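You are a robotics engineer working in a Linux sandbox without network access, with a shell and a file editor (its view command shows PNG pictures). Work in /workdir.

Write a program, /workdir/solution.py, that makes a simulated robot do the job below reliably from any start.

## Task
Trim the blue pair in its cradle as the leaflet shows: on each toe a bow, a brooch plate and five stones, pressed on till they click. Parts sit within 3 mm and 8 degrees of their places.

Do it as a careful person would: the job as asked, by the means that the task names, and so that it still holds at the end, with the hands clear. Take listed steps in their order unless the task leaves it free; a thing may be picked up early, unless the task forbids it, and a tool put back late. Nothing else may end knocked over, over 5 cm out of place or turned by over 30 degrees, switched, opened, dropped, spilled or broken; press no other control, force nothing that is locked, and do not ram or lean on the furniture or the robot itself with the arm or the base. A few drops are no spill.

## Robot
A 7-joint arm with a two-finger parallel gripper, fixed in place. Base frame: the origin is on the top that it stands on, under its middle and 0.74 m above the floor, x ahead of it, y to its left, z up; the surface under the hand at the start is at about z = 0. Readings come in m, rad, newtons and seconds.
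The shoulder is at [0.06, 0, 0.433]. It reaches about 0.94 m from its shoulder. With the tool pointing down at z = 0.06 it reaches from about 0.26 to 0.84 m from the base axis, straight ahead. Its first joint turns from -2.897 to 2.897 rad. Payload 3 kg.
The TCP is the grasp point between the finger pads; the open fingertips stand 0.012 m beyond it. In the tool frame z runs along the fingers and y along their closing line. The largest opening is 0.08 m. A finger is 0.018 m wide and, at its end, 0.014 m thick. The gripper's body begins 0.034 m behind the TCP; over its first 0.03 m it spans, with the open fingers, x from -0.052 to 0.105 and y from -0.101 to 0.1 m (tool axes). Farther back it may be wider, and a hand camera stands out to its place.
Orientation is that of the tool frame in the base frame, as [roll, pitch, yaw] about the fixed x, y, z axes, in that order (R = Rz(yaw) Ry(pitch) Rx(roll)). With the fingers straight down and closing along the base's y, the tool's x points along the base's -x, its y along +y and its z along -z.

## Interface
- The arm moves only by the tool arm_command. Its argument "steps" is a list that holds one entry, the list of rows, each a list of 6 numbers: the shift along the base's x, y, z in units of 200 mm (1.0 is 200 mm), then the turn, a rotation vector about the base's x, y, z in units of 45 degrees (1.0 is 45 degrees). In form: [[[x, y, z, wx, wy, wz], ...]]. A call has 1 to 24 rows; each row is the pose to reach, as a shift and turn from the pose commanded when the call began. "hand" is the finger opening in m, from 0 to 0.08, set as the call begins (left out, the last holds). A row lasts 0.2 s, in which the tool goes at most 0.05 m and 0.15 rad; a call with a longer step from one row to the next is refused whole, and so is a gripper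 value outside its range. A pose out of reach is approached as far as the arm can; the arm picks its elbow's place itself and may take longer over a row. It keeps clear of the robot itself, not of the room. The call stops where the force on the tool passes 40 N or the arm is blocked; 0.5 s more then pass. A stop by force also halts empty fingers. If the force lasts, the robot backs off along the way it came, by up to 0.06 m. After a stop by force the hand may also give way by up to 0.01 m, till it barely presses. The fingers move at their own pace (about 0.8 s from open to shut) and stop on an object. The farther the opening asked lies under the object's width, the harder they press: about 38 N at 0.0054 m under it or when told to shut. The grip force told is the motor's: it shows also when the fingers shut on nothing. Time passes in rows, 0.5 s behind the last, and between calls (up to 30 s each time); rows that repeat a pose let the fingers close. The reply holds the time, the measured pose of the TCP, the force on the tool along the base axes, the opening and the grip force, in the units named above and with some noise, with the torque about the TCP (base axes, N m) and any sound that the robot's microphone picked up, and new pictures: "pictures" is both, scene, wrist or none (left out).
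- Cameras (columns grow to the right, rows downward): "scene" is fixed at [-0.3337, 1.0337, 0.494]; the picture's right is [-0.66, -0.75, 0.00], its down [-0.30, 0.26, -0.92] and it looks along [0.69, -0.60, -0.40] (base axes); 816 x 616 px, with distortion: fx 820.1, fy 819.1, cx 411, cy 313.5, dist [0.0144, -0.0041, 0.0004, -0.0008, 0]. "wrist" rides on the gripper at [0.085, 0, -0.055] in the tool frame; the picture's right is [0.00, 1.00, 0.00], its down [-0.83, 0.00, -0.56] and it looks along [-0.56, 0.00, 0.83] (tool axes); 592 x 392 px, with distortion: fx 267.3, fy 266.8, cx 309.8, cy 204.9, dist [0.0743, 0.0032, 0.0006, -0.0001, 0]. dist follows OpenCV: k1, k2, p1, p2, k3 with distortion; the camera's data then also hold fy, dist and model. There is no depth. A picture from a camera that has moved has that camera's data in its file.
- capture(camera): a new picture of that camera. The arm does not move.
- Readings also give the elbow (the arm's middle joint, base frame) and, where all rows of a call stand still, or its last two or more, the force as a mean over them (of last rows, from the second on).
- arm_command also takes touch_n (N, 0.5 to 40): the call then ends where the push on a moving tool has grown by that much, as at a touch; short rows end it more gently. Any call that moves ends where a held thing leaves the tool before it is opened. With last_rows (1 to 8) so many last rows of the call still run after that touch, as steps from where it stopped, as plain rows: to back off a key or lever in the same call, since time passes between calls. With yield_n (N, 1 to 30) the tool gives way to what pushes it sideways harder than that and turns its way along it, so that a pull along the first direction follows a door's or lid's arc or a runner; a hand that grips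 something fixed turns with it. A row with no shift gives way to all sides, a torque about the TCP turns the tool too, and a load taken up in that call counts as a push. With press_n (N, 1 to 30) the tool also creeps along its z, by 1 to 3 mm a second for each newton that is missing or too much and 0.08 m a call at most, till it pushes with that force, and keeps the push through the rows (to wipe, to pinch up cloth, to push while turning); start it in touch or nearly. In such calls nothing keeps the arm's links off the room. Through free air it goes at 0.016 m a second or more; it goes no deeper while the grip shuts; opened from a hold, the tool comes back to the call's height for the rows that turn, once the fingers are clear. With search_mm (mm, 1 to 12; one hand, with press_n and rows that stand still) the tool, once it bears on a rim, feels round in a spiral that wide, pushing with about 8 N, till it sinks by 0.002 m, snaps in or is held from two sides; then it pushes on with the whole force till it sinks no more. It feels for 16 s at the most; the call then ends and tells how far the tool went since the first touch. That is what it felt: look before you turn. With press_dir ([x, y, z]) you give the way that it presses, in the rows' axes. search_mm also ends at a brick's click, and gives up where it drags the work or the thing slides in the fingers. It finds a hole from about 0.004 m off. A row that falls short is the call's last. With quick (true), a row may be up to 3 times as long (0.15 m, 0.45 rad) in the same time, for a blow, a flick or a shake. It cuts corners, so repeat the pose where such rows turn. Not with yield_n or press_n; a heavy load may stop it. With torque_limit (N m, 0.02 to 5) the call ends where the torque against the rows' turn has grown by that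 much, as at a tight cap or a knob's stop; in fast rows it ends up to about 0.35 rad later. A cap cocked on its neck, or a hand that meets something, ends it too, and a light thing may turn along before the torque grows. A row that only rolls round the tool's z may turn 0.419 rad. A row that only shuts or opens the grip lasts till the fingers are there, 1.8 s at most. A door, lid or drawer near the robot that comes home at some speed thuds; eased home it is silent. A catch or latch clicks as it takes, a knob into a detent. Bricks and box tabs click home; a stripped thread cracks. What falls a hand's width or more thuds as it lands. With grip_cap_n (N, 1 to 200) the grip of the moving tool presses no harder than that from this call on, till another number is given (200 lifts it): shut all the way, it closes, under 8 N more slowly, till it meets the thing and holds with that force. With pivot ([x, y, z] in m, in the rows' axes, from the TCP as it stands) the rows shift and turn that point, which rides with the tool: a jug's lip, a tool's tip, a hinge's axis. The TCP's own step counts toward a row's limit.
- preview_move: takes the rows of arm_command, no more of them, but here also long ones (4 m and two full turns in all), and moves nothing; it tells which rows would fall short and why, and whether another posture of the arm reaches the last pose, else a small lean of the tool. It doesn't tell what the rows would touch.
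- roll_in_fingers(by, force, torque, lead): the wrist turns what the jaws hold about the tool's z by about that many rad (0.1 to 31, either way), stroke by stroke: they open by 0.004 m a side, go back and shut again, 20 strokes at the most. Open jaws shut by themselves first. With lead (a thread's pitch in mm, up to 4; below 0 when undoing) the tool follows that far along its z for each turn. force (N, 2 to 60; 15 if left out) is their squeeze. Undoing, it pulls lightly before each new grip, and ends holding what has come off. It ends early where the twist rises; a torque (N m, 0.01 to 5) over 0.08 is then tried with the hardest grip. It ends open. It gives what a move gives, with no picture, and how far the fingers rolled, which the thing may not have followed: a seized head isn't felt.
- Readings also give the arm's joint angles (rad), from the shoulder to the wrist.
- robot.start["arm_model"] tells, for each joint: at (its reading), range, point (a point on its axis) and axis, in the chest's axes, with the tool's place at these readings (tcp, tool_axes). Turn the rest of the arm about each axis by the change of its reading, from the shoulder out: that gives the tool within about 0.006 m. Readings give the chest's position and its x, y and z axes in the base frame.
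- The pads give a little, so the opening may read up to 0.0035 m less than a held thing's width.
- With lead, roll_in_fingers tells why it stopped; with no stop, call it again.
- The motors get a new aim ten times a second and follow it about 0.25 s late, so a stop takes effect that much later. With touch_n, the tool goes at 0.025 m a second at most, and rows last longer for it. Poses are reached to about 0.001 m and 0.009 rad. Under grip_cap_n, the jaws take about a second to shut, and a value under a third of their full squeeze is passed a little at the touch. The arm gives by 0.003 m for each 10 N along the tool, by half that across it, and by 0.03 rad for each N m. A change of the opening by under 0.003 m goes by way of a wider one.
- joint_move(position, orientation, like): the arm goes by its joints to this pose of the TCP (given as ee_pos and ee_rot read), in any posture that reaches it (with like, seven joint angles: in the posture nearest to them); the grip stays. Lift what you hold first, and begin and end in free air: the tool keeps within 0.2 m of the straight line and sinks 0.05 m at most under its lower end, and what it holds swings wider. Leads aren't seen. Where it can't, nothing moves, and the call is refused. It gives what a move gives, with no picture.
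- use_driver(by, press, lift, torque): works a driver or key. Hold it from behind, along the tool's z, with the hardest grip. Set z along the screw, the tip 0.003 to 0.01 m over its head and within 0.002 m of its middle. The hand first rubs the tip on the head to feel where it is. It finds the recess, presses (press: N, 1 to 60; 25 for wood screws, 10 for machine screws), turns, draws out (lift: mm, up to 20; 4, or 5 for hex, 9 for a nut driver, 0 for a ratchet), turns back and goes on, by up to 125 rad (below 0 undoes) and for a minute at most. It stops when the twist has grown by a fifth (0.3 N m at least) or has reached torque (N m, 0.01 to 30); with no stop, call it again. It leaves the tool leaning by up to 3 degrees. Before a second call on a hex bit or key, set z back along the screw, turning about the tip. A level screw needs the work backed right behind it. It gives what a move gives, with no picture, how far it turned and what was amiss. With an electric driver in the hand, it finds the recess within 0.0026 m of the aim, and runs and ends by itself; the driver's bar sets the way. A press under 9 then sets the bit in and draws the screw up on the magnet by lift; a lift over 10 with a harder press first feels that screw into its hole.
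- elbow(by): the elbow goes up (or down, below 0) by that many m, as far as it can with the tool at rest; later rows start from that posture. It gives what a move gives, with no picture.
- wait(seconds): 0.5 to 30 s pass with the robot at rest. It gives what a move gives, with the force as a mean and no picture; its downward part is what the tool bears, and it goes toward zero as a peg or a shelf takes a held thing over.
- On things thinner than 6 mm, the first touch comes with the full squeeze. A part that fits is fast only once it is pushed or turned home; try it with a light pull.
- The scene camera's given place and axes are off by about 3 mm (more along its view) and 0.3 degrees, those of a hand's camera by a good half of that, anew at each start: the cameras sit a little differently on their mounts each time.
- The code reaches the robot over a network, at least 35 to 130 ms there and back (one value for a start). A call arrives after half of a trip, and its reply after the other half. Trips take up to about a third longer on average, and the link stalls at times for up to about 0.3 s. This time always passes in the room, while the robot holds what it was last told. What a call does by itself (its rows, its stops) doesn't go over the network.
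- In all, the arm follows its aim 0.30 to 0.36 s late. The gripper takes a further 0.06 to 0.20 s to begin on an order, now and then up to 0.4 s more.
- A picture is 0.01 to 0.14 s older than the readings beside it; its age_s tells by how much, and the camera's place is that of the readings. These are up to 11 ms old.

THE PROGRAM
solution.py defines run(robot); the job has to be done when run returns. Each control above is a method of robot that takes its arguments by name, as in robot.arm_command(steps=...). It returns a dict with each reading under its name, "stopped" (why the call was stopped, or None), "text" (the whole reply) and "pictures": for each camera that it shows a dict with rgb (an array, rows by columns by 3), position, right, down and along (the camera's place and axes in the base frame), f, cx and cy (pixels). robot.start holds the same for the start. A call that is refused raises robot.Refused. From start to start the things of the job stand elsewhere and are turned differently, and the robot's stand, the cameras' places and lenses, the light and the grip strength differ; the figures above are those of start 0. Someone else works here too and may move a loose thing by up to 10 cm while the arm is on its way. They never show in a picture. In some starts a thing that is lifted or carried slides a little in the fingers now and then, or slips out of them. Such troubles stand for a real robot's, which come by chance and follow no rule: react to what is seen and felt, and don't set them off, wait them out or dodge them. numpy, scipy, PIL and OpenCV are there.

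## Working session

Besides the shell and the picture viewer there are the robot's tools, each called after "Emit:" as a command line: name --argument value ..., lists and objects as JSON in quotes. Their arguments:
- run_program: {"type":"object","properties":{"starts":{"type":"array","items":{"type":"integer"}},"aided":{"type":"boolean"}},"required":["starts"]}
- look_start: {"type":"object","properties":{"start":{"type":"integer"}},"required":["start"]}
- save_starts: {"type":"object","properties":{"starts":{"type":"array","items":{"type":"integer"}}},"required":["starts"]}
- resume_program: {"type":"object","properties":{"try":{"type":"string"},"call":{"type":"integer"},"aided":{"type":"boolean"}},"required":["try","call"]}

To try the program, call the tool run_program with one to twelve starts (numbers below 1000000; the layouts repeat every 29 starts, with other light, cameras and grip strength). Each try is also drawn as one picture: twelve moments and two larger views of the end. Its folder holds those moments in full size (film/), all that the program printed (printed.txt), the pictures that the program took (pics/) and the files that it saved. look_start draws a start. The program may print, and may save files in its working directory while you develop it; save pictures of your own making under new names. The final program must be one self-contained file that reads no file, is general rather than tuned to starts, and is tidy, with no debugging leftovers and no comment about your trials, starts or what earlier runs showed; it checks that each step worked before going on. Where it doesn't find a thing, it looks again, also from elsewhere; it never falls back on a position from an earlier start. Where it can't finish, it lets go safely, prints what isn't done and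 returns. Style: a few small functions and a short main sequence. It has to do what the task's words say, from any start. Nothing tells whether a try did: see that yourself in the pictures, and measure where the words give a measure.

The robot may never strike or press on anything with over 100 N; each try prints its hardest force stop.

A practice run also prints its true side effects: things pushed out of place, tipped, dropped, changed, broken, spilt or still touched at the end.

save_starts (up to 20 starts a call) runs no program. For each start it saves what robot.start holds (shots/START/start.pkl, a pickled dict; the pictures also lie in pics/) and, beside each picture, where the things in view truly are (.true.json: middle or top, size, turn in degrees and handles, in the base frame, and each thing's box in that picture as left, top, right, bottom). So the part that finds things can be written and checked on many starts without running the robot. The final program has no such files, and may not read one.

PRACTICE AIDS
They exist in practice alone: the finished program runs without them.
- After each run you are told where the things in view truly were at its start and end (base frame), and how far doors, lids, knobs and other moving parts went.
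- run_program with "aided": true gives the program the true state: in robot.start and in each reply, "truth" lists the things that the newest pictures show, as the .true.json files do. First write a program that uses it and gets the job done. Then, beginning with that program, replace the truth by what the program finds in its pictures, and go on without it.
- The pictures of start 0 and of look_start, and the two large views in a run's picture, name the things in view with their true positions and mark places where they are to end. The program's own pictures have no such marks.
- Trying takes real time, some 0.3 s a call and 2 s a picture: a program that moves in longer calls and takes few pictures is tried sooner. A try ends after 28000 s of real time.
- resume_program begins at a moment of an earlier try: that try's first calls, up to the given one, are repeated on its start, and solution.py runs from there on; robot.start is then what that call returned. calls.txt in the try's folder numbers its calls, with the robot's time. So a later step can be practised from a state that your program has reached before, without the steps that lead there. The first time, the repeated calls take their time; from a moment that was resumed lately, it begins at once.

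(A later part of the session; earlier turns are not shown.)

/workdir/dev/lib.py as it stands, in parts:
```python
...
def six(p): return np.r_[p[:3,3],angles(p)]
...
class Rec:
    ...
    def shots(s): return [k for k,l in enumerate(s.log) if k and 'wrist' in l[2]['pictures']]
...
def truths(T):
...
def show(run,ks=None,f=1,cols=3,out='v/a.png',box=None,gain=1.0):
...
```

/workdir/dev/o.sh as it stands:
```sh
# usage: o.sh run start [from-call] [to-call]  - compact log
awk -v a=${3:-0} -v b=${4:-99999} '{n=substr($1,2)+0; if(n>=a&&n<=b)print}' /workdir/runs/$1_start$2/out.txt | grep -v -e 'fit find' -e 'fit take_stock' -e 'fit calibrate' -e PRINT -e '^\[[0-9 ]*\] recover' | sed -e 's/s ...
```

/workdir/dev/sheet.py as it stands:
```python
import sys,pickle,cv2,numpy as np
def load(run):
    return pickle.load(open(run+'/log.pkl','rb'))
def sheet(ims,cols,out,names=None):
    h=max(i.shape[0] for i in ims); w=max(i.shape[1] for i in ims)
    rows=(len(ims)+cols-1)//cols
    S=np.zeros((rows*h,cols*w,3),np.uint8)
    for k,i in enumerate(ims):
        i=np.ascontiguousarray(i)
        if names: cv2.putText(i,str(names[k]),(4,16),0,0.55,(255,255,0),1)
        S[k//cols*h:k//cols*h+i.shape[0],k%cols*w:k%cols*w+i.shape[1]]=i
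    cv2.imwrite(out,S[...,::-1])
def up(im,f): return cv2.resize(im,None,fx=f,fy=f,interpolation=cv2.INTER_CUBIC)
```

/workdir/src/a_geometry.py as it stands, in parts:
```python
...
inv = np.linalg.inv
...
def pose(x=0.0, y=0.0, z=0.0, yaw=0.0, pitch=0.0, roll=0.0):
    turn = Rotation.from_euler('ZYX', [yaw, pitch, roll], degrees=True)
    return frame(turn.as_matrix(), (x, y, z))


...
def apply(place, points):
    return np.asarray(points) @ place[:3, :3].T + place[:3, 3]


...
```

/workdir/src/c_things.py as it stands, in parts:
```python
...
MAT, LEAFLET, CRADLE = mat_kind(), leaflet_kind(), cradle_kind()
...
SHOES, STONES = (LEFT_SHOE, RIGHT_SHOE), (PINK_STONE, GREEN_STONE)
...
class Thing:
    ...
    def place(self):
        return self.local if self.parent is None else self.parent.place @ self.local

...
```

View /workdir/v/a.png

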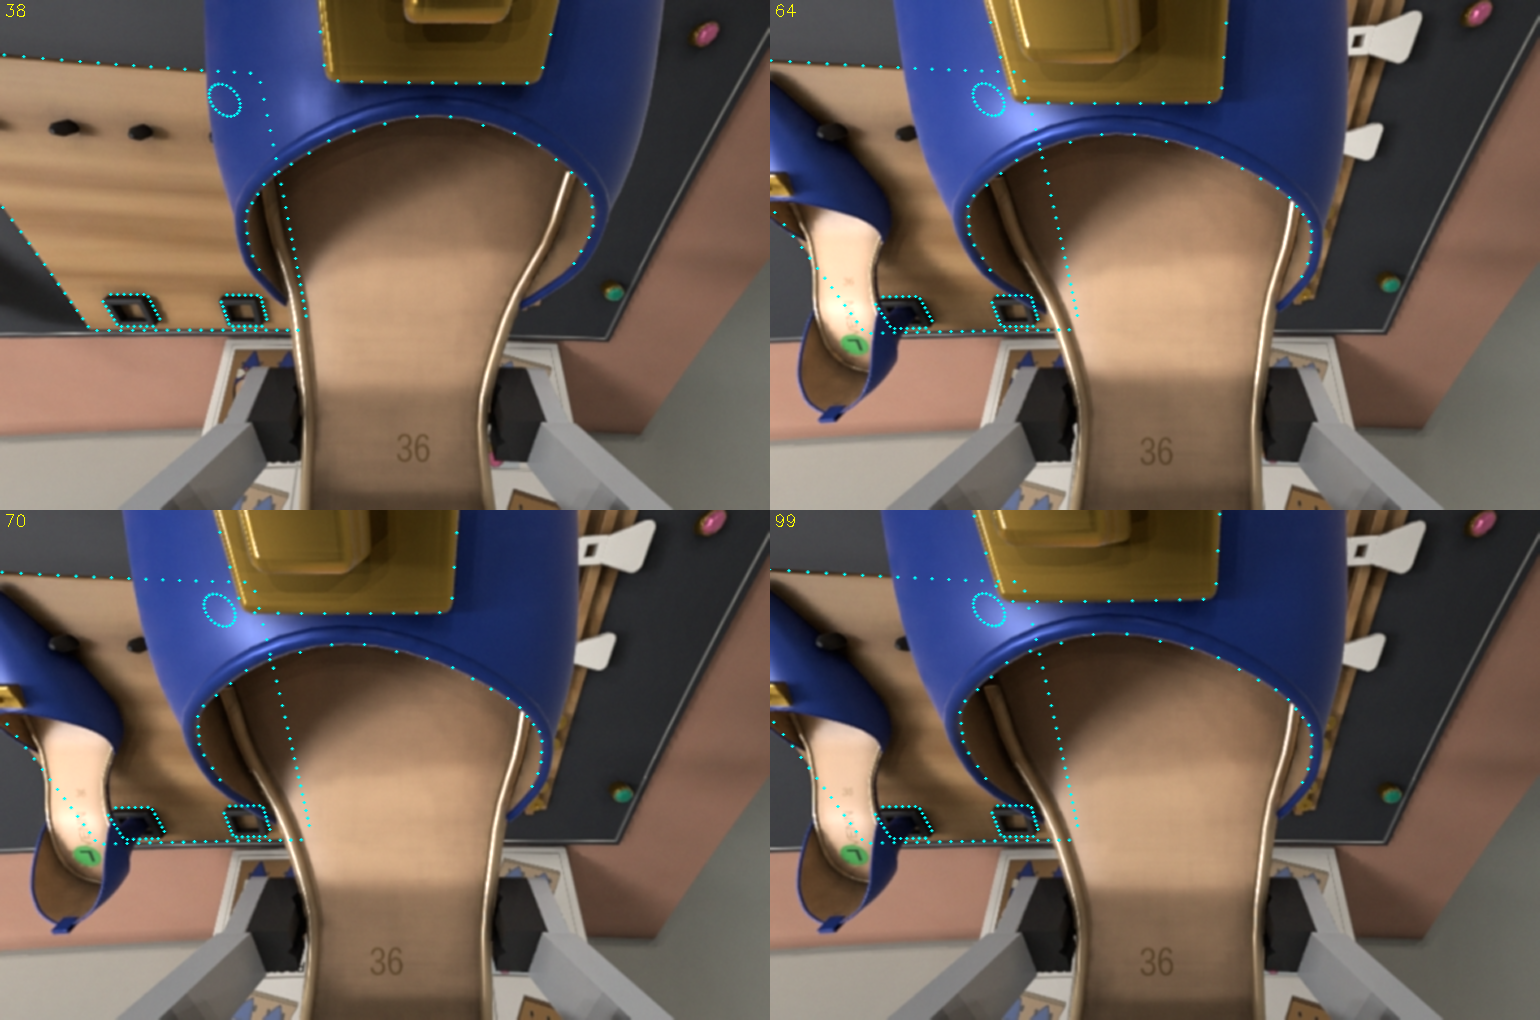

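```bash
cd /workdir; W=190 sh dev/o.sh 017 35 25 152 | grep -v fit_shoe
```

```text
[29 90]    fit examine_shoe [0.6,0.5,0.0,0.0,0.0,0.0] q0.82
[29 90] locate ('left shoe',[139.4,-301.4,9.0,-45.1,0.0,0.0]) 
[34 100]    fit see_load [0.2,0.6,-0.3,-0.4,1.5,-0.8] q0.74
[35 102] pick ([85.7,-3.3,31.2,0.8,-0.3,0.0],'w',49.7,'polar',[-69.0,390.0,67.0,25.0,-0.0,-0.0],'grip',42.9) 
[38 111]    fit see_load [0.1,0.2,0.3,0.2,-0.1,-0.2] q0.79
[38 111]    fit check_host [0.7,-0.9,0.0,-0.1,0.0,0.0] q0.67
[40 115]    fit see_load [0.1,0.2,0.1,0.1,0.0,-0.2] q0.79
[42 119]     . touch [] z 67.8 F [-0.4,-0.8,-2.1] w 0.0497
[43 121]     .  [] z 63.2 F [1.4,-0.2,2.4] w 0.0496
[45 124] SETBACK in seat the left shoe did not go home
[49 132]     joint_move [-1.388,-0.236,0.923,2.513,0.269,0.792,-0.991] [-0.464,-0.147,-0.007,2.522,0.007,0.763,-0.798]
[51 136]    fit see_load [-0.2,0.4,0.1,0.4,2.1,0.2] q0.77
[51 136] check_load ('SLID',[85.9,-3.7,31.1,0.4,-2.4,-0.2]) 
[51 136]    fit check_host [1.5,-1.8,0.0,0.0,0.0,0.0] q0.72
[53 140]    fit see_load [0.0,-0.0,0.0,-0.0,-0.0,0.1] q0.77
[54 143]     . touch [] z 66.8 F [-0.2,-0.1,-1.3] w 0.0496
[55 145]     .  [] z 64.9 F [0.1,3.2,2.3] w 0.0496
[57 147] SETBACK in seat the left shoe did not go home
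[61 155]     joint_move [-0.794,-0.152,0.321,2.527,0.065,0.757,-0.831] [-0.492,-0.145,0.019,2.527,-0.002,0.757,-0.78]
[64 164]     . touch [] z 40.3 F [0.2,-0.4,-1.9] w 0.0495
[67 169] set_down [143.1,-429.5,79.9,-44.8,-1.8,0.0] (2s)
[73 181] take_stock mat [400,-86,0] -45 s1.00; leafl [695,-74,0] -45 s1.00; cradl [420,-112,9] -45 s1.00; right [220,-220,9] -45 s0.89; left  [86,-366,9] -47 s0.81; rack [646,169,9] -45 s0.6
[77 218]    fit examine_shoe [0.5,0.3,0.0,0.1,0.0,0.0] q0.82
[77 218] locate ('left shoe',[85.6,-365.1,9.0,-45.7,0.0,0.0]) 
[83 229]    fit see_load [0.1,0.5,-0.7,-0.7,1.5,-0.6] q0.70
[84 230] pick ([87.0,-3.3,32.7,0.8,-0.1,0.0],'w',49.7,'polar',[-79.0,437.0,67.0,34.0,0.0,0.0],'grip',42.6) 
[87 242]    fit see_load [0.1,0.3,0.3,0.2,-0.3,-0.2] q0.74
[87 242]    fit check_host [0.0,0.9,0.0,0.0,0.0,0.0] q0.74
[89 247]    fit see_load [0.1,0.2,0.3,0.1,-0.2,-0.2] q0.77
[92 253]     . touch [] z 68.1 F [-0.6,1.0,-1.6] w 0.0497
[93 255]     .  [] z 65.5 F [-0.6,2.0,1.9] w 0.0497
[94 256] SETBACK in seat the left shoe did not go home
[98 263]     joint_move [-0.494,-0.138,0.019,2.515,0.005,0.775,-0.787] [-0.496,-0.138,0.019,2.515,0.005,0.775,-0.785]
[100 267]    fit see_load [0.1,0.3,0.4,-0.0,-1.1,-0.2] q0.81
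[100 267]    fit check_host [-0.8,-0.1,0.0,-0.1,0.0,0.0] q0.76
[102 271]    fit see_load [0.2,0.3,0.4,-0.1,-1.1,-0.2] q0.77
[104 275]     . touch [] z 69.0 F [1.4,0.1,-1.3] w 0.0497
[105 277]     .  [] z 68.2 F [1.7,1.6,3.3] w 0.0491
[107 280] SETBACK in seat the left shoe did not go home
[112 288]     joint_move [-0.747,-0.15,0.274,2.525,0.061,0.757,-0.827] [-0.482,-0.145,0.007,2.527,0.003,0.756,-0.785]
[115 299]     . touch [] z 42.6 F [-1.0,-0.9,-1.2] w 0.0491
[118 303] set_down [144.0,-429.6,82.5,-44.8,-0.1,-0.0] (3s)
[124 315] take_stock mat [400,-86,0] -45 s1.00; leafl [695,-74,0] -45 s1.00; cradl [420,-112,9] -45 s1.00; right [222,-222,9] -45 s0.91; left  [89,-365,9] -49 s0.80; rack [646,169,9] -45 s0.
[128 345]    fit examine_shoe [0.5,0.5,0.0,0.1,0.0,0.0] q0.85
[128 345] locate ('left shoe',[86.4,-363.2,9.0,-46.4,0.0,0.0]) 
[133 355]    fit see_load [0.1,0.5,-0.5,-0.2,1.5,-0.2] q0.68
[134 357] pick ([87.5,-3.3,32.8,0.8,0.1,0.0],'w',49.7,'polar',[-79.0,437.0,67.0,33.0,0.0,-0.0],'grip',42.7) 
[137 368]    fit see_load [0.1,0.3,0.3,0.2,-0.2,-0.2] q0.76
[137 368]    fit check_host [-0.5,0.3,0.0,-0.1,0.0,0.0] q0.76
[139 373]    fit see_load [0.1,0.2,0.1,0.1,-0.1,-0.2] q0.76
[141 378]     . touch [] z 62.9 F [-0.6,-0.5,-1.4] w 0.0495
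[142 380]     .  [] z 60.1 F [-0.8,2.1,0.7] w 0.0495
[145 384] seat ([337.7,-110.7,27.1,-45.0,0.0,0.0],'hand',[398.0,-174.4,58.7,-44.1,0.1,-0.1],'twist',-10) (5s)
[151 391]    fit check_host [-2.4,1.5,0.0,-0.3,0.0,0.0] q0.66
[151 391] verify [-57.2,-57.3,19.2,-0.1,0.3,-0.7] 
[151 391] do_step DONE left shoe (38s)
```

```bash
cd /workdir; W=190 sh dev/o.sh 017 30 25 190 | grep -v fit_shoe
```

```text
[28 89]    fit examine_shoe [0.9,1.5,0.0,-0.1,0.0,0.0] q0.77
[28 89] locate ('left shoe',[416.0,-158.7,9.0,-166.6,0.0,0.0]) 
[35 101]    fit see_load [-0.1,-0.3,0.0,-0.3,1.1,-0.4] q0.88
[36 103] pick ([86.5,-3.3,32.3,0.8,0.0,0.0],'w',49.5,'polar',[-33.0,323.0,66.0,-133.0,0.0,0.0],'grip',25.3) 
[40 122]    fit see_load [-0.1,0.1,-0.1,0.1,0.2,-0.1] q0.93
[40 122]    fit check_host [0.6,-0.4,0.0,-0.0,0.0,0.0] q0.51
[42 126]    fit see_load [-0.1,0.0,-0.3,-0.1,0.3,-0.1] q0.91
[44 130]     . touch [] z 66.2 F [-0.7,1.5,-2.1] w 0.0494
[45 132]     .  [] z 64.3 F [-3.9,-1.8,2.8] w 0.0494
[47 135] SETBACK in seat the left shoe did not go home
[51 143]     elbow [-0.457,-0.668,1.358,2.468,0.798,1.007,-1.367] [0.456,-0.159,0.473,2.522,0.103,0.761,-0.864]
[52 145]     joint_move [0.456,-0.159,0.473,2.522,0.103,0.761,-0.864] [0.915,-0.143,0.01,2.524,-0.002,0.757,-0.787]
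[54 148]    fit see_load [-0.2,0.2,0.1,-0.1,2.0,0.5] q0.84
[54 148]    fit check_host [1.1,-0.0,0.0,0.1,0.0,0.0] q0.44
[56 152]    fit see_load [-0.1,0.5,-0.7,0.8,2.5,2.0] q0.65
[56 152] check_load ('SLID',[86.6,-3.8,33.0,0.2,-2.6,-1.9]) 
[59 153]    fit see_load [-0.0,-0.1,-0.1,-0.1,0.1,0.6] q0.79
[60 157]     . touch [] z 60.5 F [-0.2,0.3,-1.7] w 0.0492
[63 160] seat ([403.9,331.5,27.0,176.4,0.0,0.0],'hand',[317.7,340.5,60.6,176.7,-2.5,-1.8],'twist',120) 
[68 167]    fit check_host [-0.3,-0.1,0.0,-0.0,0.0,0.0] q0.56
[68 167] verify [-59.3,-56.4,18.7,-0.6,0.1,0.2] 
[68 167] do_step DONE left shoe 
[72 172]    fit examine_shoe [-1.6,-2.1,0.0,-0.5,0.0,0.0] q0.66
[72 172] locate ('right shoe',[578.5,20.4,5.1,173.0,-1.8,3.1]) 
[79 183]    fit see_load [0.2,0.2,-0.8,0.1,0.5,-0.0] q0.84
[80 185] pick ([86.5,3.3,32.1,-0.8,-0.1,0.0],'w',49.6,'polar',[4.0,434.0,65.0,169.0,-2.0,3.0],'grip',25.3) 
[84 190]    fit see_load [0.0,-0.0,-0.0,0.0,0.0,-0.0] q0.84
[84 190]    fit check_host [-0.7,0.3,0.0,0.1,0.0,0.0] q0.39
[87 196]    fit see_load [0.0,-0.1,-0.1,0.0,0.1,0.0] q0.84
[89 201]     . touch [] z 60.4 F [0.5,-1.2,-0.9] w 0.0496
[92 204] seat ([397.0,216.8,27.0,176.4,0.0,0.0],'hand',[310.1,219.9,60.5,175.7,-0.4,0.2],'twist',116) (4s)
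[98 211]    fit check_host [-0.8,-0.2,0.0,0.3,0.0,0.0] q0.51
[98 211] verify [-57.8,56.7,18.3,0.1,-0.1,1.0] 
[98 211] do_step DONE right shoe (7s)
[100 220] sightings [('bow',[229.6,579.8,24.0],0,1.99)] 
[100 220] locate ('bow',[229.6,579.8,21.0,-0.2,0.0,0.0]) (3s)
[104 230]    fit see_load [1.3,-0.1,-0.3,-0.2,-0.6,0.0] q0.76
[105 232] pick ([-0.0,-0.1,13.2,90.0,0.0,0.0],'w',14.9,'polar',[74.0,604.0,59.0,16.0,0.0,-0.0],'grip',25.3) 
[107 238]    fit see_load [-0.1,-0.1,0.1,-0.2,0.1,0.0] q0.75
[107 238]    fit check_host [0.3,0.1,0.0,-0.4,0.0,0.0] q0.93
[109 241]    fit see_load [-0.1,-0.1,-0.0,-0.2,-0.0,0.0] q0.76
[110 244]     . touch [] z 85.2 F [0.0,-0.5,0.4] w 0.0149
[113 248] seat ([404.0,331.0,72.7,175.7,0.1,0.2],'hand',[404.2,330.7,85.1,85.5,0.3,-0.2],'twist',49) (3s)
[114 250]    fit verify [0.4,0.0,0.0,-0.5,0.0,0.0] q0.94
[114 250] verify [-0.4,-0.0,45.0,179.5,0.0,0.0] 
[114 250] do_step DONE bow on the left shoe (7s)
[116 256] sightings [('bow',[297.8,580.2,24.0],0,1.86)] 
[116 256] locate ('bow',[297.8,580.2,21.0,179.7,0.0,0.0]) (2s)
[120 262]    fit see_load [0.7,-0.2,-0.1,-0.3,-0.6,0.0] q0.76
[121 264] pick ([-0.0,-0.1,13.4,-90.0,0.3,0.0],'w',14.8,'polar',[68.0,627.0,59.0,22.0,0.0,-0.0],'grip',25.1) 
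[123 272]    fit see_load [-0.1,0.2,1.0,0.6,-3.0,0.1] q0.53
[123 272] check_load ('SLID',[-0.2,-0.1,12.4,-90.6,3.3,-0.1]) 
[123 272]    fit check_host [-0.3,-0.4,0.0,0.1,0.0,-0.0] q0.93
[123 272] SETBACK in seat the hand finds no room to seat the bow
[127 278]     joint_move [0.904,-0.145,-0.23,2.52,-0.047,0.766,-0.745] [0.684,-0.141,-0.009,2.52,-0.002,0.764,-0.78]
[133 284] take_stock mat [344,224,0] -0 s1.00; leafl [546,443,0] -0 s1.00; cradl [342,278,9] 177 s1.00; rack [339,578,9] 178 s0.73; brooc [446,579,21] 89 s0.76; brooc [372,579,21] 89 s0.75; 
[137 318]     . touch [] z 24.0 F [0.3,0.4,0.1] w 0.0148
[140 323] set_down [482.5,-196.9,63.7,-90.4,3.0,0.1] (4s)
[142 326] sightings [('bow',[482.3,-196.1,12.0],0,1.99)] 
[142 326] locate ('bow',[482.3,-196.1,9.0,-0.6,0.0,0.0]) 
[147 333]    fit see_load [0.5,-0.2,0.2,0.1,-0.3,0.1] q0.74
[148 335] pick ([0.0,0.1,13.8,-90.0,0.4,0.0],'w',15.0,'polar',[-25.0,465.0,48.0,-66.0,0.0,-0.0],'grip',25.2) 
[151 345]     . stopped in row 7: the held thing left the tool; the commanded pose is  ['heard: thud'] z 147.9 F [-0.6,1.2,-0.4] w 0.0
[151 345] SETBACK in seat the arm was stopped: stopped in row 7: the held thing left the tool; the commanded pose is now the measured one
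[155 351]     joint_move [0.185,-0.147,0.18,2.519,0.04,0.764,-0.813] [0.291,-0.143,0.072,2.519,0.017,0.764,-0.794]
[161 357] take_stock mat [344,224,0] -0 s1.00; leafl [545,438,0] -0 s1.00; cradl [342,278,9] 177 s1.00; rack [339,578,9] 178 s0.72; bow [500,77,9] 99 s0.99; brooc [449,579,21] 89 s0.76; broo
[163 384] sightings [] 
[163 384] SETBACK in locate no bow was found
[167 391]     joint_move [-0.075,-0.147,0.215,2.525,0.042,0.756,-0.812] [0.059,-0.141,0.08,2.525,0.012,0.756,-0.787]
[186 423] take_stock mat [345,224,0] -0 s1.00; leafl [546,441,0] -0 s1.00; cradl [342,278,9] 177 s1.00; rack [340,578,9] -0 s0.79; bow [419,98,9] 99 s0.99; brooc [372,580,21] 89 s0.92; brooc
[188 458] sightings [('bow',[417.7,97.9,12.0],0,1.92)] 
[188 458] locate ('bow',[417.7,97.9,9.0,97.0,0.0,0.0]) 
[188 458] SETBACK in pick the hand finds no room to grip the bow
```

```bash
cd /workdir; python3 -c "
import json
T=json.load(open('shots/0/pics/000_scene.true.json')); print(T.keys()); 
for k,v in T.items():
    if k!='things': print(k,str(v)[:1500])
for t in T['things'][:4]: print(t)
"; ls start0 start0/pics
```

```text
dict_keys(['time_s', 'things'])
time_s 0.0
{'name': 'shoe cradle', 'centre': [0.375, 0.32, 0.027], 'size': [0.23, 0.26, 0.036], 'yaw': -90.0, 'tilt': 0, 'foot_top_z': [0.009, 0.045], 'box': [337, 286, 591, 408]}
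{'name': 'blue left shoe', 'centre': [0.413, -0.08, 0.063], 'size': [0.076, 0.247, 0.108], 'yaw': -99.0, 'tilt': 0, 'foot_top_z': [0.009, 0.117], 'box': [566, 222, 683, 291]}
{'name': 'blue right shoe', 'centre': [0.466, 0.128, 0.061], 'size': [0.076, 0.247, 0.108], 'yaw': 78.0, 'tilt': 4, 'foot_top_z': [-0.001, 0.122], 'box': [458, 208, 562, 312]}
{'name': 'white bow', 'centre': [0.23, 0.68, 0.024], 'size': [0.074, 0.028, 0.006], 'yaw': -90.0, 'tilt': 0, 'foot_top_z': [0.021, 0.027], 'box': [264, 464, 339, 508]}
start0:
pics

start0/pics:
000_scene.json
000_scene.png
000_wrist.json
000_wrist.png
```

```bash
cd /workdir; W=170 sh dev/o.sh 017 29 25 330 | grep -v -E 'fit_shoe|locate|examine_shoe' | cut -c1-150
```

```text
[34 102]    fit see_load [-1.0,0.3,-0.0,0.1,1.2,-0.5] q0.91
[35 104] pick ([84.0,-3.3,31.9,0.8,0.2,0.0],'w',49.9,'polar',[-12.0,334.0,65.0,184.0,0.0,0.0],'grip',44.5) 
[38 114]    fit see_load [-0.1,-0.2,-0.1,-0.1,0.1,-0.2] q0.91
[38 114]    fit check_host [1.0,-0.2,0.0,0.1,0.0,0.0] q0.84
[40 118]    fit see_load [-0.1,-0.3,0.0,-0.1,0.1,-0.2] q0.87
[43 124]     . touch [] z 63.8 F [2.0,-1.2,-2.3] w 0.0498
[44 125]     .  [] z 59.8 F [-0.1,0.0,0.3] w 0.0496
[47 129] seat ([315.4,262.4,27.0,0.2,0.0,0.0],'hand',[400.1,260.2,58.6,1.0,0.5,-0.2],'twist',-18) (2s)
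[52 135]    fit check_host [-0.8,-0.1,0.0,-0.2,0.0,0.0] q0.62
[52 135] verify [-59.7,-56.2,19.0,0.1,0.2,-0.4] 
[52 135] do_step DONE left shoe (4s)
[62 151]    fit see_load [0.0,0.1,-0.3,-0.3,1.0,0.3] q0.87
[63 152] pick ([84.4,3.3,33.1,-0.8,0.0,0.0],'w',49.7,'polar',[16.0,450.0,63.0,-29.0,4.0,-0.0],'grip',45.1) 
[65 160]    fit see_load [-0.1,0.1,-0.1,0.2,0.0,-0.0] q0.91
[65 160]    fit check_host [2.4,-2.4,0.0,0.0,0.0,0.0] q0.32
[67 164]    fit see_load [-0.1,0.0,-0.3,0.2,0.2,-0.0] q0.89
[68 167]     . touch [] z 60.3 F [0.7,0.2,-2.0] w 0.0497
[72 172] seat ([316.7,375.0,27.0,0.1,0.0,0.0],'hand',[401.6,379.4,61.7,-0.8,0.1,-0.3],'twist',-37) (3s)
[77 179]    fit check_host [-2.7,2.4,0.0,0.1,0.0,0.0] q0.49
[77 179] verify [-56.9,55.8,18.5,-0.2,0.0,-0.1] 
[77 179] do_step DONE right shoe (5s)
[79 183] sightings [('bow',[230.0,680.3,24.0],0,1.98)] 
[85 193]    fit see_load [0.9,0.2,-0.1,-0.0,-0.5,0.0] q0.69
[86 195] pick ([-0.0,-0.7,12.5,-90.0,0.1,0.0],'w',14.7,'polar',[76.0,701.0,58.0,14.0,0.0,0.0],'grip',45.5) 
[88 202]    fit see_load [0.1,0.0,-0.1,0.2,-0.0,0.0] q0.67
[88 202]    fit check_host [0.2,0.1,-0.0,-0.0,0.0,-0.0] q0.97
[90 205]    fit see_load [0.1,0.0,-0.1,0.2,-0.1,0.0] q0.69
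[93 209]     . touch [] z 98.1 F [-0.1,-0.7,0.1] w 0.0147
[94 211]     .  [] z 89.4 F [0.7,0.4,-0.2] w 0.0147
[95 212] SETBACK in seat the bow did not go home
[99 219]     joint_move [0.478,-0.152,0.33,2.522,0.058,0.764,-0.829] [0.737,-0.145,0.07,2.524,0.002,0.763,-0.789]
[105 225] take_stock mat [344,316,0] 0 s1.00; leafl [543,545,0] 0 s1.00; cradl [374,320,9] 0 s1.00; rack [337,679,9] 179 s0.64; bow [295,677,21] 5 s0.
[107 259]    fit see_load [0.2,0.1,-0.1,0.3,0.0,0.0] q0.67
[107 259]    fit check_host [0.2,0.2,-0.0,-0.0,0.0,0.0] q0.95
[109 262]    fit see_load [0.2,0.0,-0.1,0.1,-0.0,-0.0] q0.67
[110 264]     . touch [] z 98.2 F [-0.4,0.0,0.2] w 0.0147
[111 266]     .  [] z 88.7 F [0.5,0.1,-0.1] w 0.0147
[112 267] SETBACK in seat the bow did not go home
[116 273]     joint_move [0.51,-0.148,0.293,2.52,0.059,0.764,-0.834] [0.78,-0.141,0.021,2.522,0.002,0.761,-0.792]
[119 283]     . touch [] z 21.7 F [0.3,0.1,0.5] w 0.0147
[122 287] set_down [485.4,140.1,61.8,90.1,0.0,-0.1] (3s)
[128 296] take_stock mat [344,317,0] 0 s1.00; leafl [544,539,0] 0 s1.00; cradl [374,320,9] 0 s1.00; rack [337,680,9] 179 s0.64; bow [485,140,9] 176 s0
[130 326] sightings [('bow',[485.5,139.9,12.0],0,1.97)] 
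[137 341]    fit see_load [1.2,0.3,-0.0,0.1,-0.6,-0.1] q0.74
[138 343] pick ([0.0,0.0,13.6,-90.0,-0.0,0.0],'w',14.7,'polar',[18.0,449.0,48.0,72.0,0.0,-0.0],'grip',44.6) (3s)
[140 349]    fit see_load [0.1,0.1,-0.1,0.2,-0.1,-0.1] q0.71
[140 349]    fit check_host [0.2,-0.0,-0.0,-0.1,0.0,-0.0] q0.97
[142 352]    fit see_load [0.1,0.1,-0.1,0.1,-0.1,-0.1] q0.72
[143 354]     . touch [] z 99.6 F [0.4,0.2,-0.4] w 0.0147
[144 356]     .  [] z 89.7 F [-0.9,0.4,-0.8] w 0.0147
[145 357] SETBACK in seat the bow did not go home
[149 364]     joint_move [0.318,-0.161,0.492,2.513,0.099,0.777,-0.857] [0.784,-0.143,0.023,2.513,-0.003,0.773,-0.78]
[169 399] take_stock mat [345,315,0] 0 s1.00; leafl [545,544,0] 0 s1.00; cradl [374,320,9] 0 s1.00; rack [373,217,27] 0 s0.64; bow [293,684,9] 175 s0.
[171 432]    fit see_load [-0.0,0.1,-0.1,0.2,0.0,-0.1] q0.71
[171 432]    fit check_host [0.2,0.8,0.0,-0.3,0.0,0.0] q0.95
[173 435]    fit see_load [-0.1,0.0,-0.1,0.1,0.0,-0.1] q0.70
[176 439]     . touch [] z 100.0 F [0.6,0.2,0.6] w 0.0147
[177 441]     .  [] z 97.2 F [0.1,0.1,0.7] w 0.0147
[178 442] SETBACK in seat the bow did not go home
[182 448]     joint_move [1.063,-0.143,-0.255,2.513,-0.063,0.771,-0.737] [0.829,-0.14,-0.019,2.513,-0.016,0.771,-0.771]
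[185 458]     . touch [] z 23.0 F [0.4,0.8,0.2] w 0.0147
[188 462] set_down [485.0,141.0,62.8,90.2,0.1,-0.0] (3s)
[194 470] take_stock mat [344,316,0] 0 s1.00; leafl [543,539,0] 0 s1.00; cradl [374,320,9] 0 s1.00; rack [336,679,9] 179 s0.65; bow [294,677,21] 5 s0.
[196 493] sightings [('bow',[485.4,140.7,12.0],0,1.97)] 
[202 508]    fit see_load [1.2,0.3,-0.0,0.1,-0.6,0.0] q0.72
[203 510] pick ([-0.0,-0.9,14.2,-90.0,0.1,0.0],'w',14.8,'polar',[18.0,449.0,48.0,72.0,0.0,-0.0],'grip',45.1) (3s)
[205 516]    fit see_load [-0.0,0.0,-0.0,0.2,-0.1,0.1] q0.68
[205 516]    fit check_host [-0.5,0.0,0.0,0.2,0.0,-0.0] q0.97
[207 518]    fit see_load [0.0,0.0,-0.1,0.2,-0.1,-0.0] q0.68
[208 520]     . touch [] z 101.9 F [-0.7,0.5,0.1] w 0.0148
[209 522]     .  [] z 101.9 F [-0.1,0.0,2.9] w 0.0148
[210 530]     . stopped in row 6: it sank and bears again,or is held from two sides;  ['the tool went since the first touch: [0.0001,-0.0036,-0.016]']
[213 533] seat ([314.4,264.9,73.0,0.1,0.2,-0.4],'hand',[313.8,264.2,85.8,90.1,-0.3,-0.2],'twist',25) 
[214 536]    fit verify [0.9,1.2,0.0,-0.0,0.0,0.0] q0.95
[214 536] verify [-0.9,-1.2,45.0,180.0,0.0,0.0] 
[214 536] do_step DONE bow on the left shoe (28s)
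[216 543] sightings [('bow',[297.2,680.5,24.0],0,1.95)] 
[221 550]    fit see_load [0.5,0.3,0.0,0.4,-0.6,0.1] q0.71
[222 552] pick ([-0.0,-0.9,14.5,90.0,0.2,0.0],'w',14.5,'polar',[71.0,721.0,60.0,20.0,0.0,0.0],'grip',45.1) 
[224 558]    fit see_load [-0.2,0.1,0.1,0.1,0.1,0.1] q0.66
[224 558]    fit check_host [-0.0,0.3,-0.0,0.2,0.0,0.0] q0.92
[226 561]    fit see_load [-0.1,-0.0,0.1,-0.1,0.0,0.0] q0.69
[229 567]     . touch [] z 87.7 F [-0.4,-0.3,0.7] w 0.0145
[232 570] seat ([316.5,376.0,72.5,0.2,0.0,-0.1],'hand',[317.1,375.3,87.8,90.1,0.4,-0.2],'twist',17) (2s)
[233 572]    fit verify [0.6,-0.1,0.0,0.1,0.0,0.0] q0.96
[233 572] verify [0.6,-0.1,45.0,0.1,0.0,0.0] 
[233 572] do_step DONE bow on the right shoe (6s)
[235 578] sightings [('brooc',[372.6,680.5,23.6],0,1.89)] 
[241 589]    fit see_load [1.2,0.3,0.7,0.2,-0.9,-0.2] q0.80
[242 591] pick ([0.0,0.4,11.0,90.0,0.3,0.0],'w',36.4,'polar',[65.0,748.0,57.0,115.0,0.0,-0.0],'grip',45.4) 
[244 599]    fit see_load [0.4,-0.0,-0.4,-0.0,1.0,-0.1] q0.89
[244 599]    fit check_host [-0.3,-0.1,0.0,0.1,0.0,0.0] q0.93
[246 602]    fit see_load [0.2,0.0,-0.4,0.0,1.0,-0.1] q0.86
[247 604]     . touch [] z 88.7 F [0.3,0.7,1.5] w 0.0364
[250 608] seat ([313.8,263.9,79.0,-179.8,-0.2,0.4],'hand',[314.5,264.5,88.6,90.5,0.5,0.2],'twist',23) (4s)
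[251 610]    fit verify [0.4,0.3,0.0,0.6,0.0,0.0] q0.88
[251 610] verify [-0.4,-0.3,6.0,-179.4,0.0,0.0] 
[251 610] do_step DONE brooch plate on the left shoe (7s)
[253 617] sightings [('brooc',[445.7,680.2,23.6],0,1.83)] 
[258 623]    fit see_load [-0.5,0.3,0.5,0.2,-1.1,0.1] q0.82
[259 625] pick ([0.2,-0.0,12.1,180.0,8.1,0.0],'w',36.5,'polar',[61.0,782.0,59.0,120.0,8.0,0.0],'grip',45.2) 
[263 638]    fit see_load [0.1,-0.1,-0.2,-0.3,1.1,0.1] q0.96
[263 638]    fit check_host [0.2,0.1,0.0,0.0,0.0,-0.0] q0.94
[266 640]    fit see_load [-0.0,-0.0,-0.2,-0.2,1.0,0.1] q0.87
[268 644]     . touch [] z 97.7 F [-1.4,-0.4,0.5] w 0.0365
[269 646]     .  [] z 89.6 F [-1.0,-1.5,6.0] w 0.0365
[273 650] seat ([317.2,376.0,78.5,0.3,0.0,-0.1],'hand',[316.3,375.7,89.6,90.1,8.5,-0.3],'twist',12) (8s)
[274 652]    fit verify [1.1,-1.3,0.0,0.2,0.0,0.0] q0.96
[274 652]    fit check_host [-0.4,-0.9,0.0,0.3,0.0,0.0] q0.54
[274 652] verify [-1.0,-0.2,6.0,-90.1,0.0,0.0] 
[274 652] do_step DONE brooch plate on the right shoe (12s)
[276 656] sightings [('pink ',[333.9,465.0,14.5],0,2.0)] 
[282 668]    fit see_load [-0.8,0.3,1.3,-0.0,0.0,0.0] q0.94
[283 670] pick ([0.7,2.5,16.9,75.0,15.2,0.0],'w',12.3,'polar',[60.0,542.0,52.0,15.0,15.0,0.0],'grip',44.5) (5s)
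[287 677]    fit see_load [1.6,0.0,-2.2,-0.0,0.0,0.0] q0.97
[287 677] check_load ('SLID',[0.3,1.0,19.1,75.0,15.2,-0.0]) 
[287 677]    fit check_host [0.5,0.5,0.0,-0.3,0.0,0.0] q0.82
[290 681]    fit see_load [-0.2,-0.0,0.2,0.0,0.0,0.0] q0.89
[293 685]     . touch [] z 101.7 F [-0.3,1.2,0.9] w 0.0123
[294 687]     .  [] z 100.4 F [-0.1,0.3,3.3] w 0.0123
[295 689]     .  ['heard: snap'] z 95.2 F [1.7,1.9,13.8] w 0.0115
[300 696] seat ([326.7,276.7,81.9,0.4,0.2,-0.4],'hand',[329.0,279.3,95.5,45.1,15.4,-0.1],'twist',-5) (5s)
[301 698]    fit verify [-0.9,-1.1,0.0,0.0,0.0,0.0] q1.00
[301 698] verify [12.0,12.0,3.0,-30.0,0.0,0.0] 
[301 698] do_step DONE pink stone on the brooch plate on the left shoe (11s)
[303 703] sightings [] 
[307 710]     joint_move [0.703,-0.166,0.515,2.522,0.113,0.766,-0.873] [1.182,-0.145,0.035,2.52,0.003,0.766,-0.789]
[313 717] take_stock mat [343,315,0] 0 s1.00; leafl [543,539,0] 0 s1.00; cradl [374,320,9] 0 s1.00; rack [336,678,9] 179 s0.67; centr [457,566,9] -0 s
[315 743] sightings [('pink ',[301.0,469.6,14.5],0,2.0)] 
[322 757]    fit see_load [1.0,0.3,0.2,0.0,0.0,0.0] q1.00
[323 759] pick ([-0.8,-3.0,16.6,75.0,15.4,0.0],'w',11.7,'polar',[63.0,525.0,50.0,12.0,15.0,-0.0],'grip',45.5) (6s)
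[327 774]    fit see_load [-0.5,-0.2,0.6,0.0,0.0,0.0] q1.00
[327 774] check_load ('SLID',[-0.8,-2.4,16.0,75.0,15.4,0.0]) 
[327 774]    fit check_host [-0.7,-1.2,0.0,1.3,0.0,0.0] q0.81
[330 777]    fit see_load [-0.1,0.0,0.1,0.0,0.0,0.0] q0.97
```

```bash
cd /workdir; cat > dev/w1.py <<'E'
from lib import *
import os
np.set_printoptions(precision=1,suppress=True)
for run in sorted(glob.glob('/workdir/runs/01[567]_*')):
    log=pickle.load(open(run+'/tap.pkl','rb'))
    cr=None; last=None
    for k,(n,kw,r) in enumerate(log):
        if 'truth' in r and r['pictures']:
            T=r['truth']; T=T['things'] if isinstance(T,dict) else T
            TT=truths(T)
            for t in TT:
                if t.kind is CRADLE: cr=t.place
            last=(k,TT,r,T)
        if kw.get('touch_n')==2.5 and r['grip_width']>0.045:
            k0,TT,r0,T=last
            for t,tt in zip(TT,T):
                if t.kind in SHOES and t.place[2,3]>30:
                    c=1000*np.array(tt['centre']); d=1000*(np.array(r['ee_pos'])-r0['ee_pos']); d0=1000*(np.array(log[k-1][2]['ee_pos'])-r0['ee_pos'])
                    P=inv(cr)@pose(d0[0],d0[1])@t.place
                    print(run[-11:],k,t.kind.name[:5],'pad',six(P)[[0,1,3]],'centre',apply(inv(cr),c+(d0[0],d0[1],0))[:2],'tilt',tt['tilt'],'foot at touch',round(1000*tt['foot_top_z'][0]+d[2]-27,1),'drift',(inv(cr)[:3,:3]@(d-d0))[:2], 'F',inv(cr)[:3,:3]@(np.array(r['wrist_force'])-log[k-1][2]['wrist_force']), 'T',100*inv(cr)[:3,:3]@(np.array(r['wrist_torque'])-log[k-1][2]['wrist_torque']))
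    del log
E
cd dev; python3 w1.py
```

```text
015_start29 86 left  pad [-59.7 -57.1   0. ] centre [ -3.7 -57.1] tilt 2 foot at touch -0.1 drift [0. 0.] F [-1.4  0.2 -8.2] T [14. -3.  9.]
015_start29 98 left  pad [-59.6 -58.8   1. ] centre [ -3.6 -57.8] tilt 2 foot at touch 1.1 drift [ 0.1 -0.1] F [-0.8 -0.8 -0.3] T [0. 3. 6.]
015_start29 138 left  pad [-60.  -56.7   0. ] centre [ -4.  -56.7] tilt 1 foot at touch -1.5 drift [-0.2 -0.1] F [  2.4   0.4 -12.4] T [ 18. -14.   3.]
015_start29 165 right pad [-60.2  53.4   1. ] centre [-4.2 54.4] tilt 1 foot at touch -2.6 drift [0.1 0. ] F [  2.7  -3.9 -15.3] T [ 8. -5. 15.]
015_start30 45 left  pad [-58.4 -53.7  -2. ] centre [ -2.4 -55.7] tilt 1 foot at touch -0.0 drift [-0.1 -0.1] F [-0.7  0.4  0.5] T [-3.   0.8  5. ]
015_start30 58 left  pad [-58.5 -56.2  -1. ] centre [ -2.5 -57.2] tilt 1 foot at touch -0.0 drift [-0.3  0.2] F [-0.8 -1.1  1.6] T [-2.1  1.9  9. ]
015_start30 88 right pad [-58.8  55.7   0. ] centre [-2.8 55.7] tilt 1 foot at touch 0.0 drift [-0.   0.1] F [-1.2  1.9 -1.9] T [ 7.4 -6.6 -7. ]
015_start33 40 left  pad [-57.8 -57.5   0. ] centre [ -1.8 -57.5] tilt 1 foot at touch 0.1 drift [-0.1  0.3] F [  2.9  -7.  -19.2] T [ 3.3 10.7  4. ]
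015_start33 53 left  pad [-58.2 -59.4   0. ] centre [ -2.2 -59.4] tilt 4 foot at touch -1.8 drift [-0.2  0.9] F [-0.8  0.2 -8.1] T [  8.1  -8.  -13. ]
015_start36 44 left  pad [-59.4 -55.8   0. ] centre [ -3.4 -55.8] tilt 2 foot at touch -1.6 drift [-0.3 -0.5] F [  1.3  -2.  -23.7] T [ 26.   0. -31.]
016_start29 44 left  pad [-58.5 -55.3   0. ] centre [ -2.5 -55.3] tilt 1 foot at touch -0.4 drift [-0.4 -0.8] F [-0.9 -0.1 -0.2] T [-3.  1. -3.]
016_start30 42 left  pad [-60.1 -55.8  -1. ] centre [ -4.1 -56.8] tilt 1 foot at touch -1.3 drift [0.2 0.4] F [-1.1 -0.4  1.1] T [-5.  -0.3  3. ]
016_start30 114 right pad [-59.  56.   0.] centre [-3. 56.] tilt 1 foot at touch 4.6 drift [0.8 0.5] F [0.  1.2 0.7] T [ 0.1 -1.  -4. ]
016_start30 128 right pad [-58.  56.   0.] centre [-2. 56.] tilt 3 foot at touch 3.3 drift [1.  0.3] F [-0.   0.4 -0.3] T [-5.2  2.7  2. ]
016_start30 164 right pad [-57.   54.8   1. ] centre [-1.  55.8] tilt 0 foot at touch 2.9 drift [0.9 0.8] F [-1.3 -0.3  1.7] T [ 2.2 -2.9 -2. ]
016_start30 176 right pad [-55.9  55.1   1. ] centre [ 0.1 56.1] tilt 1 foot at touch -0.1 drift [0.5 0. ] F [0.1 0.3 0.3] T [-2.3  5.9  3. ]
016_start33 38 left  pad [-59.  -53.4  -1. ] centre [ -3.  -54.3] tilt 3 foot at touch 5.3 drift [-0.2 -1.4] F [-0.2 -0.9  0.4] T [3.6 4.6 4. ]
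016_start33 53 left  pad [-59.4 -51.   -1. ] centre [ -3.4 -52. ] tilt 4 foot at touch 6.9 drift [-0.3  0.7] F [ 1.4 -1.2  0.5] T [ 3.  -0.4 -2. ]
016_start36 43 left  pad [-57.5 -55.7   0. ] centre [ -1.5 -55.7] tilt 1 foot at touch -0.1 drift [0.5 0.6] F [-0.2 -0.6 -0.7] T [ 2. -3.  0.]
017_start29 43 left  pad [-60.6 -56.3   0. ] centre [ -4.6 -56.3] tilt 0 foot at touch 4.9 drift [1.1 0.4] F [ 3.  -0.7 -0.1] T [-2.  3. -2.]
017_start29 68 right pad [-57.  55.   0.] centre [-1. 55.] tilt 1 foot at touch -0.4 drift [-0.1  1.3] F [ 0.8  0.8 -0.4] T [ 2.  0. -4.]
017_start30 44 left  pad [-59.4 -55.2  -1. ] centre [ -3.4 -56.2] tilt 0 foot at touch 7.1 drift [-0.5 -0.3] F [ 1.2 -1.9  0. ] T [ 2.1 -1.9 -1. ]
017_start30 60 left  pad [-60.  -56.3  -1. ] centre [ -4.  -57.3] tilt 1 foot at touch -1.1 drift [0.4 0.2] F [-0.1 -0.7  0.2] T [ 8.   0.4 -1. ]
017_start30 89 right pad [-59.   57.4   0. ] centre [-3.  57.4] tilt 1 foot at touch -0.5 drift [ 1.  -1.1] F [0.5 0.7 0.5] T [ 5.   0.3 -2. ]
017_start33 39 left  pad [-58.4 -57.6   1. ] centre [ -2.4 -56.6] tilt 0 foot at touch 6.8 drift [-0.1  0. ] F [ 2.5 -0.1 -1.5] T [-1.5 -3.8 -1. ]
017_start33 51 left  pad [-59.1 -58.1   0. ] centre [ -3.1 -58.1] tilt 1 foot at touch 8.4 drift [-0.7  0.1] F [-0.4 -0.7  0.4] T [ 5.7 -2.7  5. ]
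017_start33 80 right pad [-57.7  57.1   0. ] centre [-1.7 57.1] tilt 0 foot at touch 0.2 drift [-0.5  0.6] F [-1.   0.2 -0.4] T [ 0.5 -4.1  0. ]
017_start34 42 left  pad [-59. -57.   0.] centre [ -3. -57.] tilt 0 foot at touch -0.2 drift [ 0.3 -0.1] F [ 0.8  0.6 -0.6] T [  4.  -4. -11.]
017_start35 42 left  pad [-59.4 -56.7   0. ] centre [ -3.4 -56.7] tilt 0 foot at touch 9.0 drift [-1.  -0.4] F [ 0.7 -0.4 -0.1] T [-2.1 -2.1  8. ]
017_start35 54 left  pad [-57.4 -58.4  -1. ] centre [ -1.4 -59.4] tilt 1 foot at touch 8.0 drift [ 0.6 -0.3] F [ 0.4 -0.1  0.6] T [6.4 0.7 6. ]
017_start35 92 left  pad [-56.8 -57.4  -1. ] centre [ -0.8 -58.3] tilt 0 foot at touch 8.2 drift [-0.1 -0.1] F [-1.1  0.9  0.7] T [-2.1 -2.1 -1. ]
017_start35 104 left  pad [-58.  -58.1  -1. ] centre [ -2.  -59.1] tilt 1 foot at touch 7.1 drift [-0.5 -0.5] F [0.2 0.9 0.4] T [  1.4  -4.2 -13. ]
017_start35 141 left  pad [-57.8 -59.3   0. ] centre [ -1.8 -59.3] tilt 0 foot at touch 2.8 drift [0.4 1.7] F [ 0.1 -0.6  0.1] T [0.7 0.7 0. ]
017_start36 41 left  pad [-59. -57.   0.] centre [ -3. -57.] tilt 0 foot at touch 0.4 drift [0.1 1.2] F [-1.   0.1 -0.6] T [-2.  5.  5.]
```

```bash
cd /workdir; cat > dev/w2.py <<'E'
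from lib import *
np.set_printoptions(precision=1,suppress=True)
for run in sorted(glob.glob('/workdir/runs/01[67]_*')):
    log=pickle.load(open(run+'/tap.pkl','rb'))
    cr=[t.place for t in truths(log[0][2]['truth']) if t.kind is CRADLE][0]; R=inv(cr)[:3,:3]
    for k,(n,kw,r) in enumerate(log):
        if kw.get('touch_n')==2.5 and r['grip_width']>0.045 and 'press_n' in log[k+1][1]:
            b=log[k-1][2]; p=log[k+1][2]
            F=R@(np.array(p['wrist_force'])-b['wrist_force']); T=R@(np.array(p['wrist_torque'])-b['wrist_torque'])
            print(run[-11:],k,'z',round(1000*r['ee_pos'][2],1),round(1000*p['ee_pos'][2],1),'moved',1000*R@(np.array(p['ee_pos'])-r['ee_pos']),'F',F,'T',100*T,'lever x',round(-1000*(T[1]+0.03*F[0])/F[2]))
    del log
E
cd dev; python3 w2.py; cd ..; python3 -c "
import sys; sys.path.insert(0,'dev')
from lib import *
r=Rec('017_start35'); print(r.shots()[:14])
r=Rec('017_start36'); print(r.shots()[:14])
show('017_start36',[47,50],f=2,cols=1,gain=1.5)
"
```

```text
017_start29 43 z 63.8 59.8 moved [-0.5 -0.1 -4. ] F [0.9 0.5 2.5] T [ -3. -20.  -3.] lever x 69
017_start30 44 z 66.2 64.3 moved [ 0.3 -0.3 -1.9] F [4.2 1.5 4.9] T [  3.6   8.2 -12. ] lever x -43
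017_start33 39 z 66.9 65.3 moved [ 0.3 -0.6 -1.6] F [3.7 3.  4.9] T [  2.7  11.7 -21. ] lever x -46
017_start33 51 z 68.9 62.6 moved [ 0.8 -0.3 -6.3] F [1.7 2.9 2.7] T [  6.9  -8.  -17. ] lever x 11
017_start35 42 z 67.8 63.2 moved [ 0.4  0.4 -4.6] F [1.6 1.3 4.4] T [ -2.8   9.9 -19. ] lever x -33
017_start35 54 z 66.8 64.9 moved [-0.1  0.9 -1.9] F [-1.7  2.4  4.2] T [  4.9 -13.4  10. ] lever x 44
017_start35 92 z 68.1 65.5 moved [ 0.4  0.9 -2.6] F [-1.8  1.6  4.2] T [ -0.7 -23.3   1. ] lever x 68
017_start35 104 z 69.0 68.2 moved [ 0.1  0.6 -0.8] F [-0.6  2.2  5. ] T [ 2.1 14.8 -3. ] lever x -26
017_start35 141 z 62.9 60.1 moved [-0.4 -0.3 -2.8] F [-1.9  1.1  2.2] T [  1.4 -19.8   4. ] lever x 116
[3, 6, 9, 12, 15, 17, 21, 24, 26, 29, 34, 38, 40, 51]
[3, 6, 9, 11, 14, 16, 20, 23, 26, 29, 34, 38, 40, 47]
```

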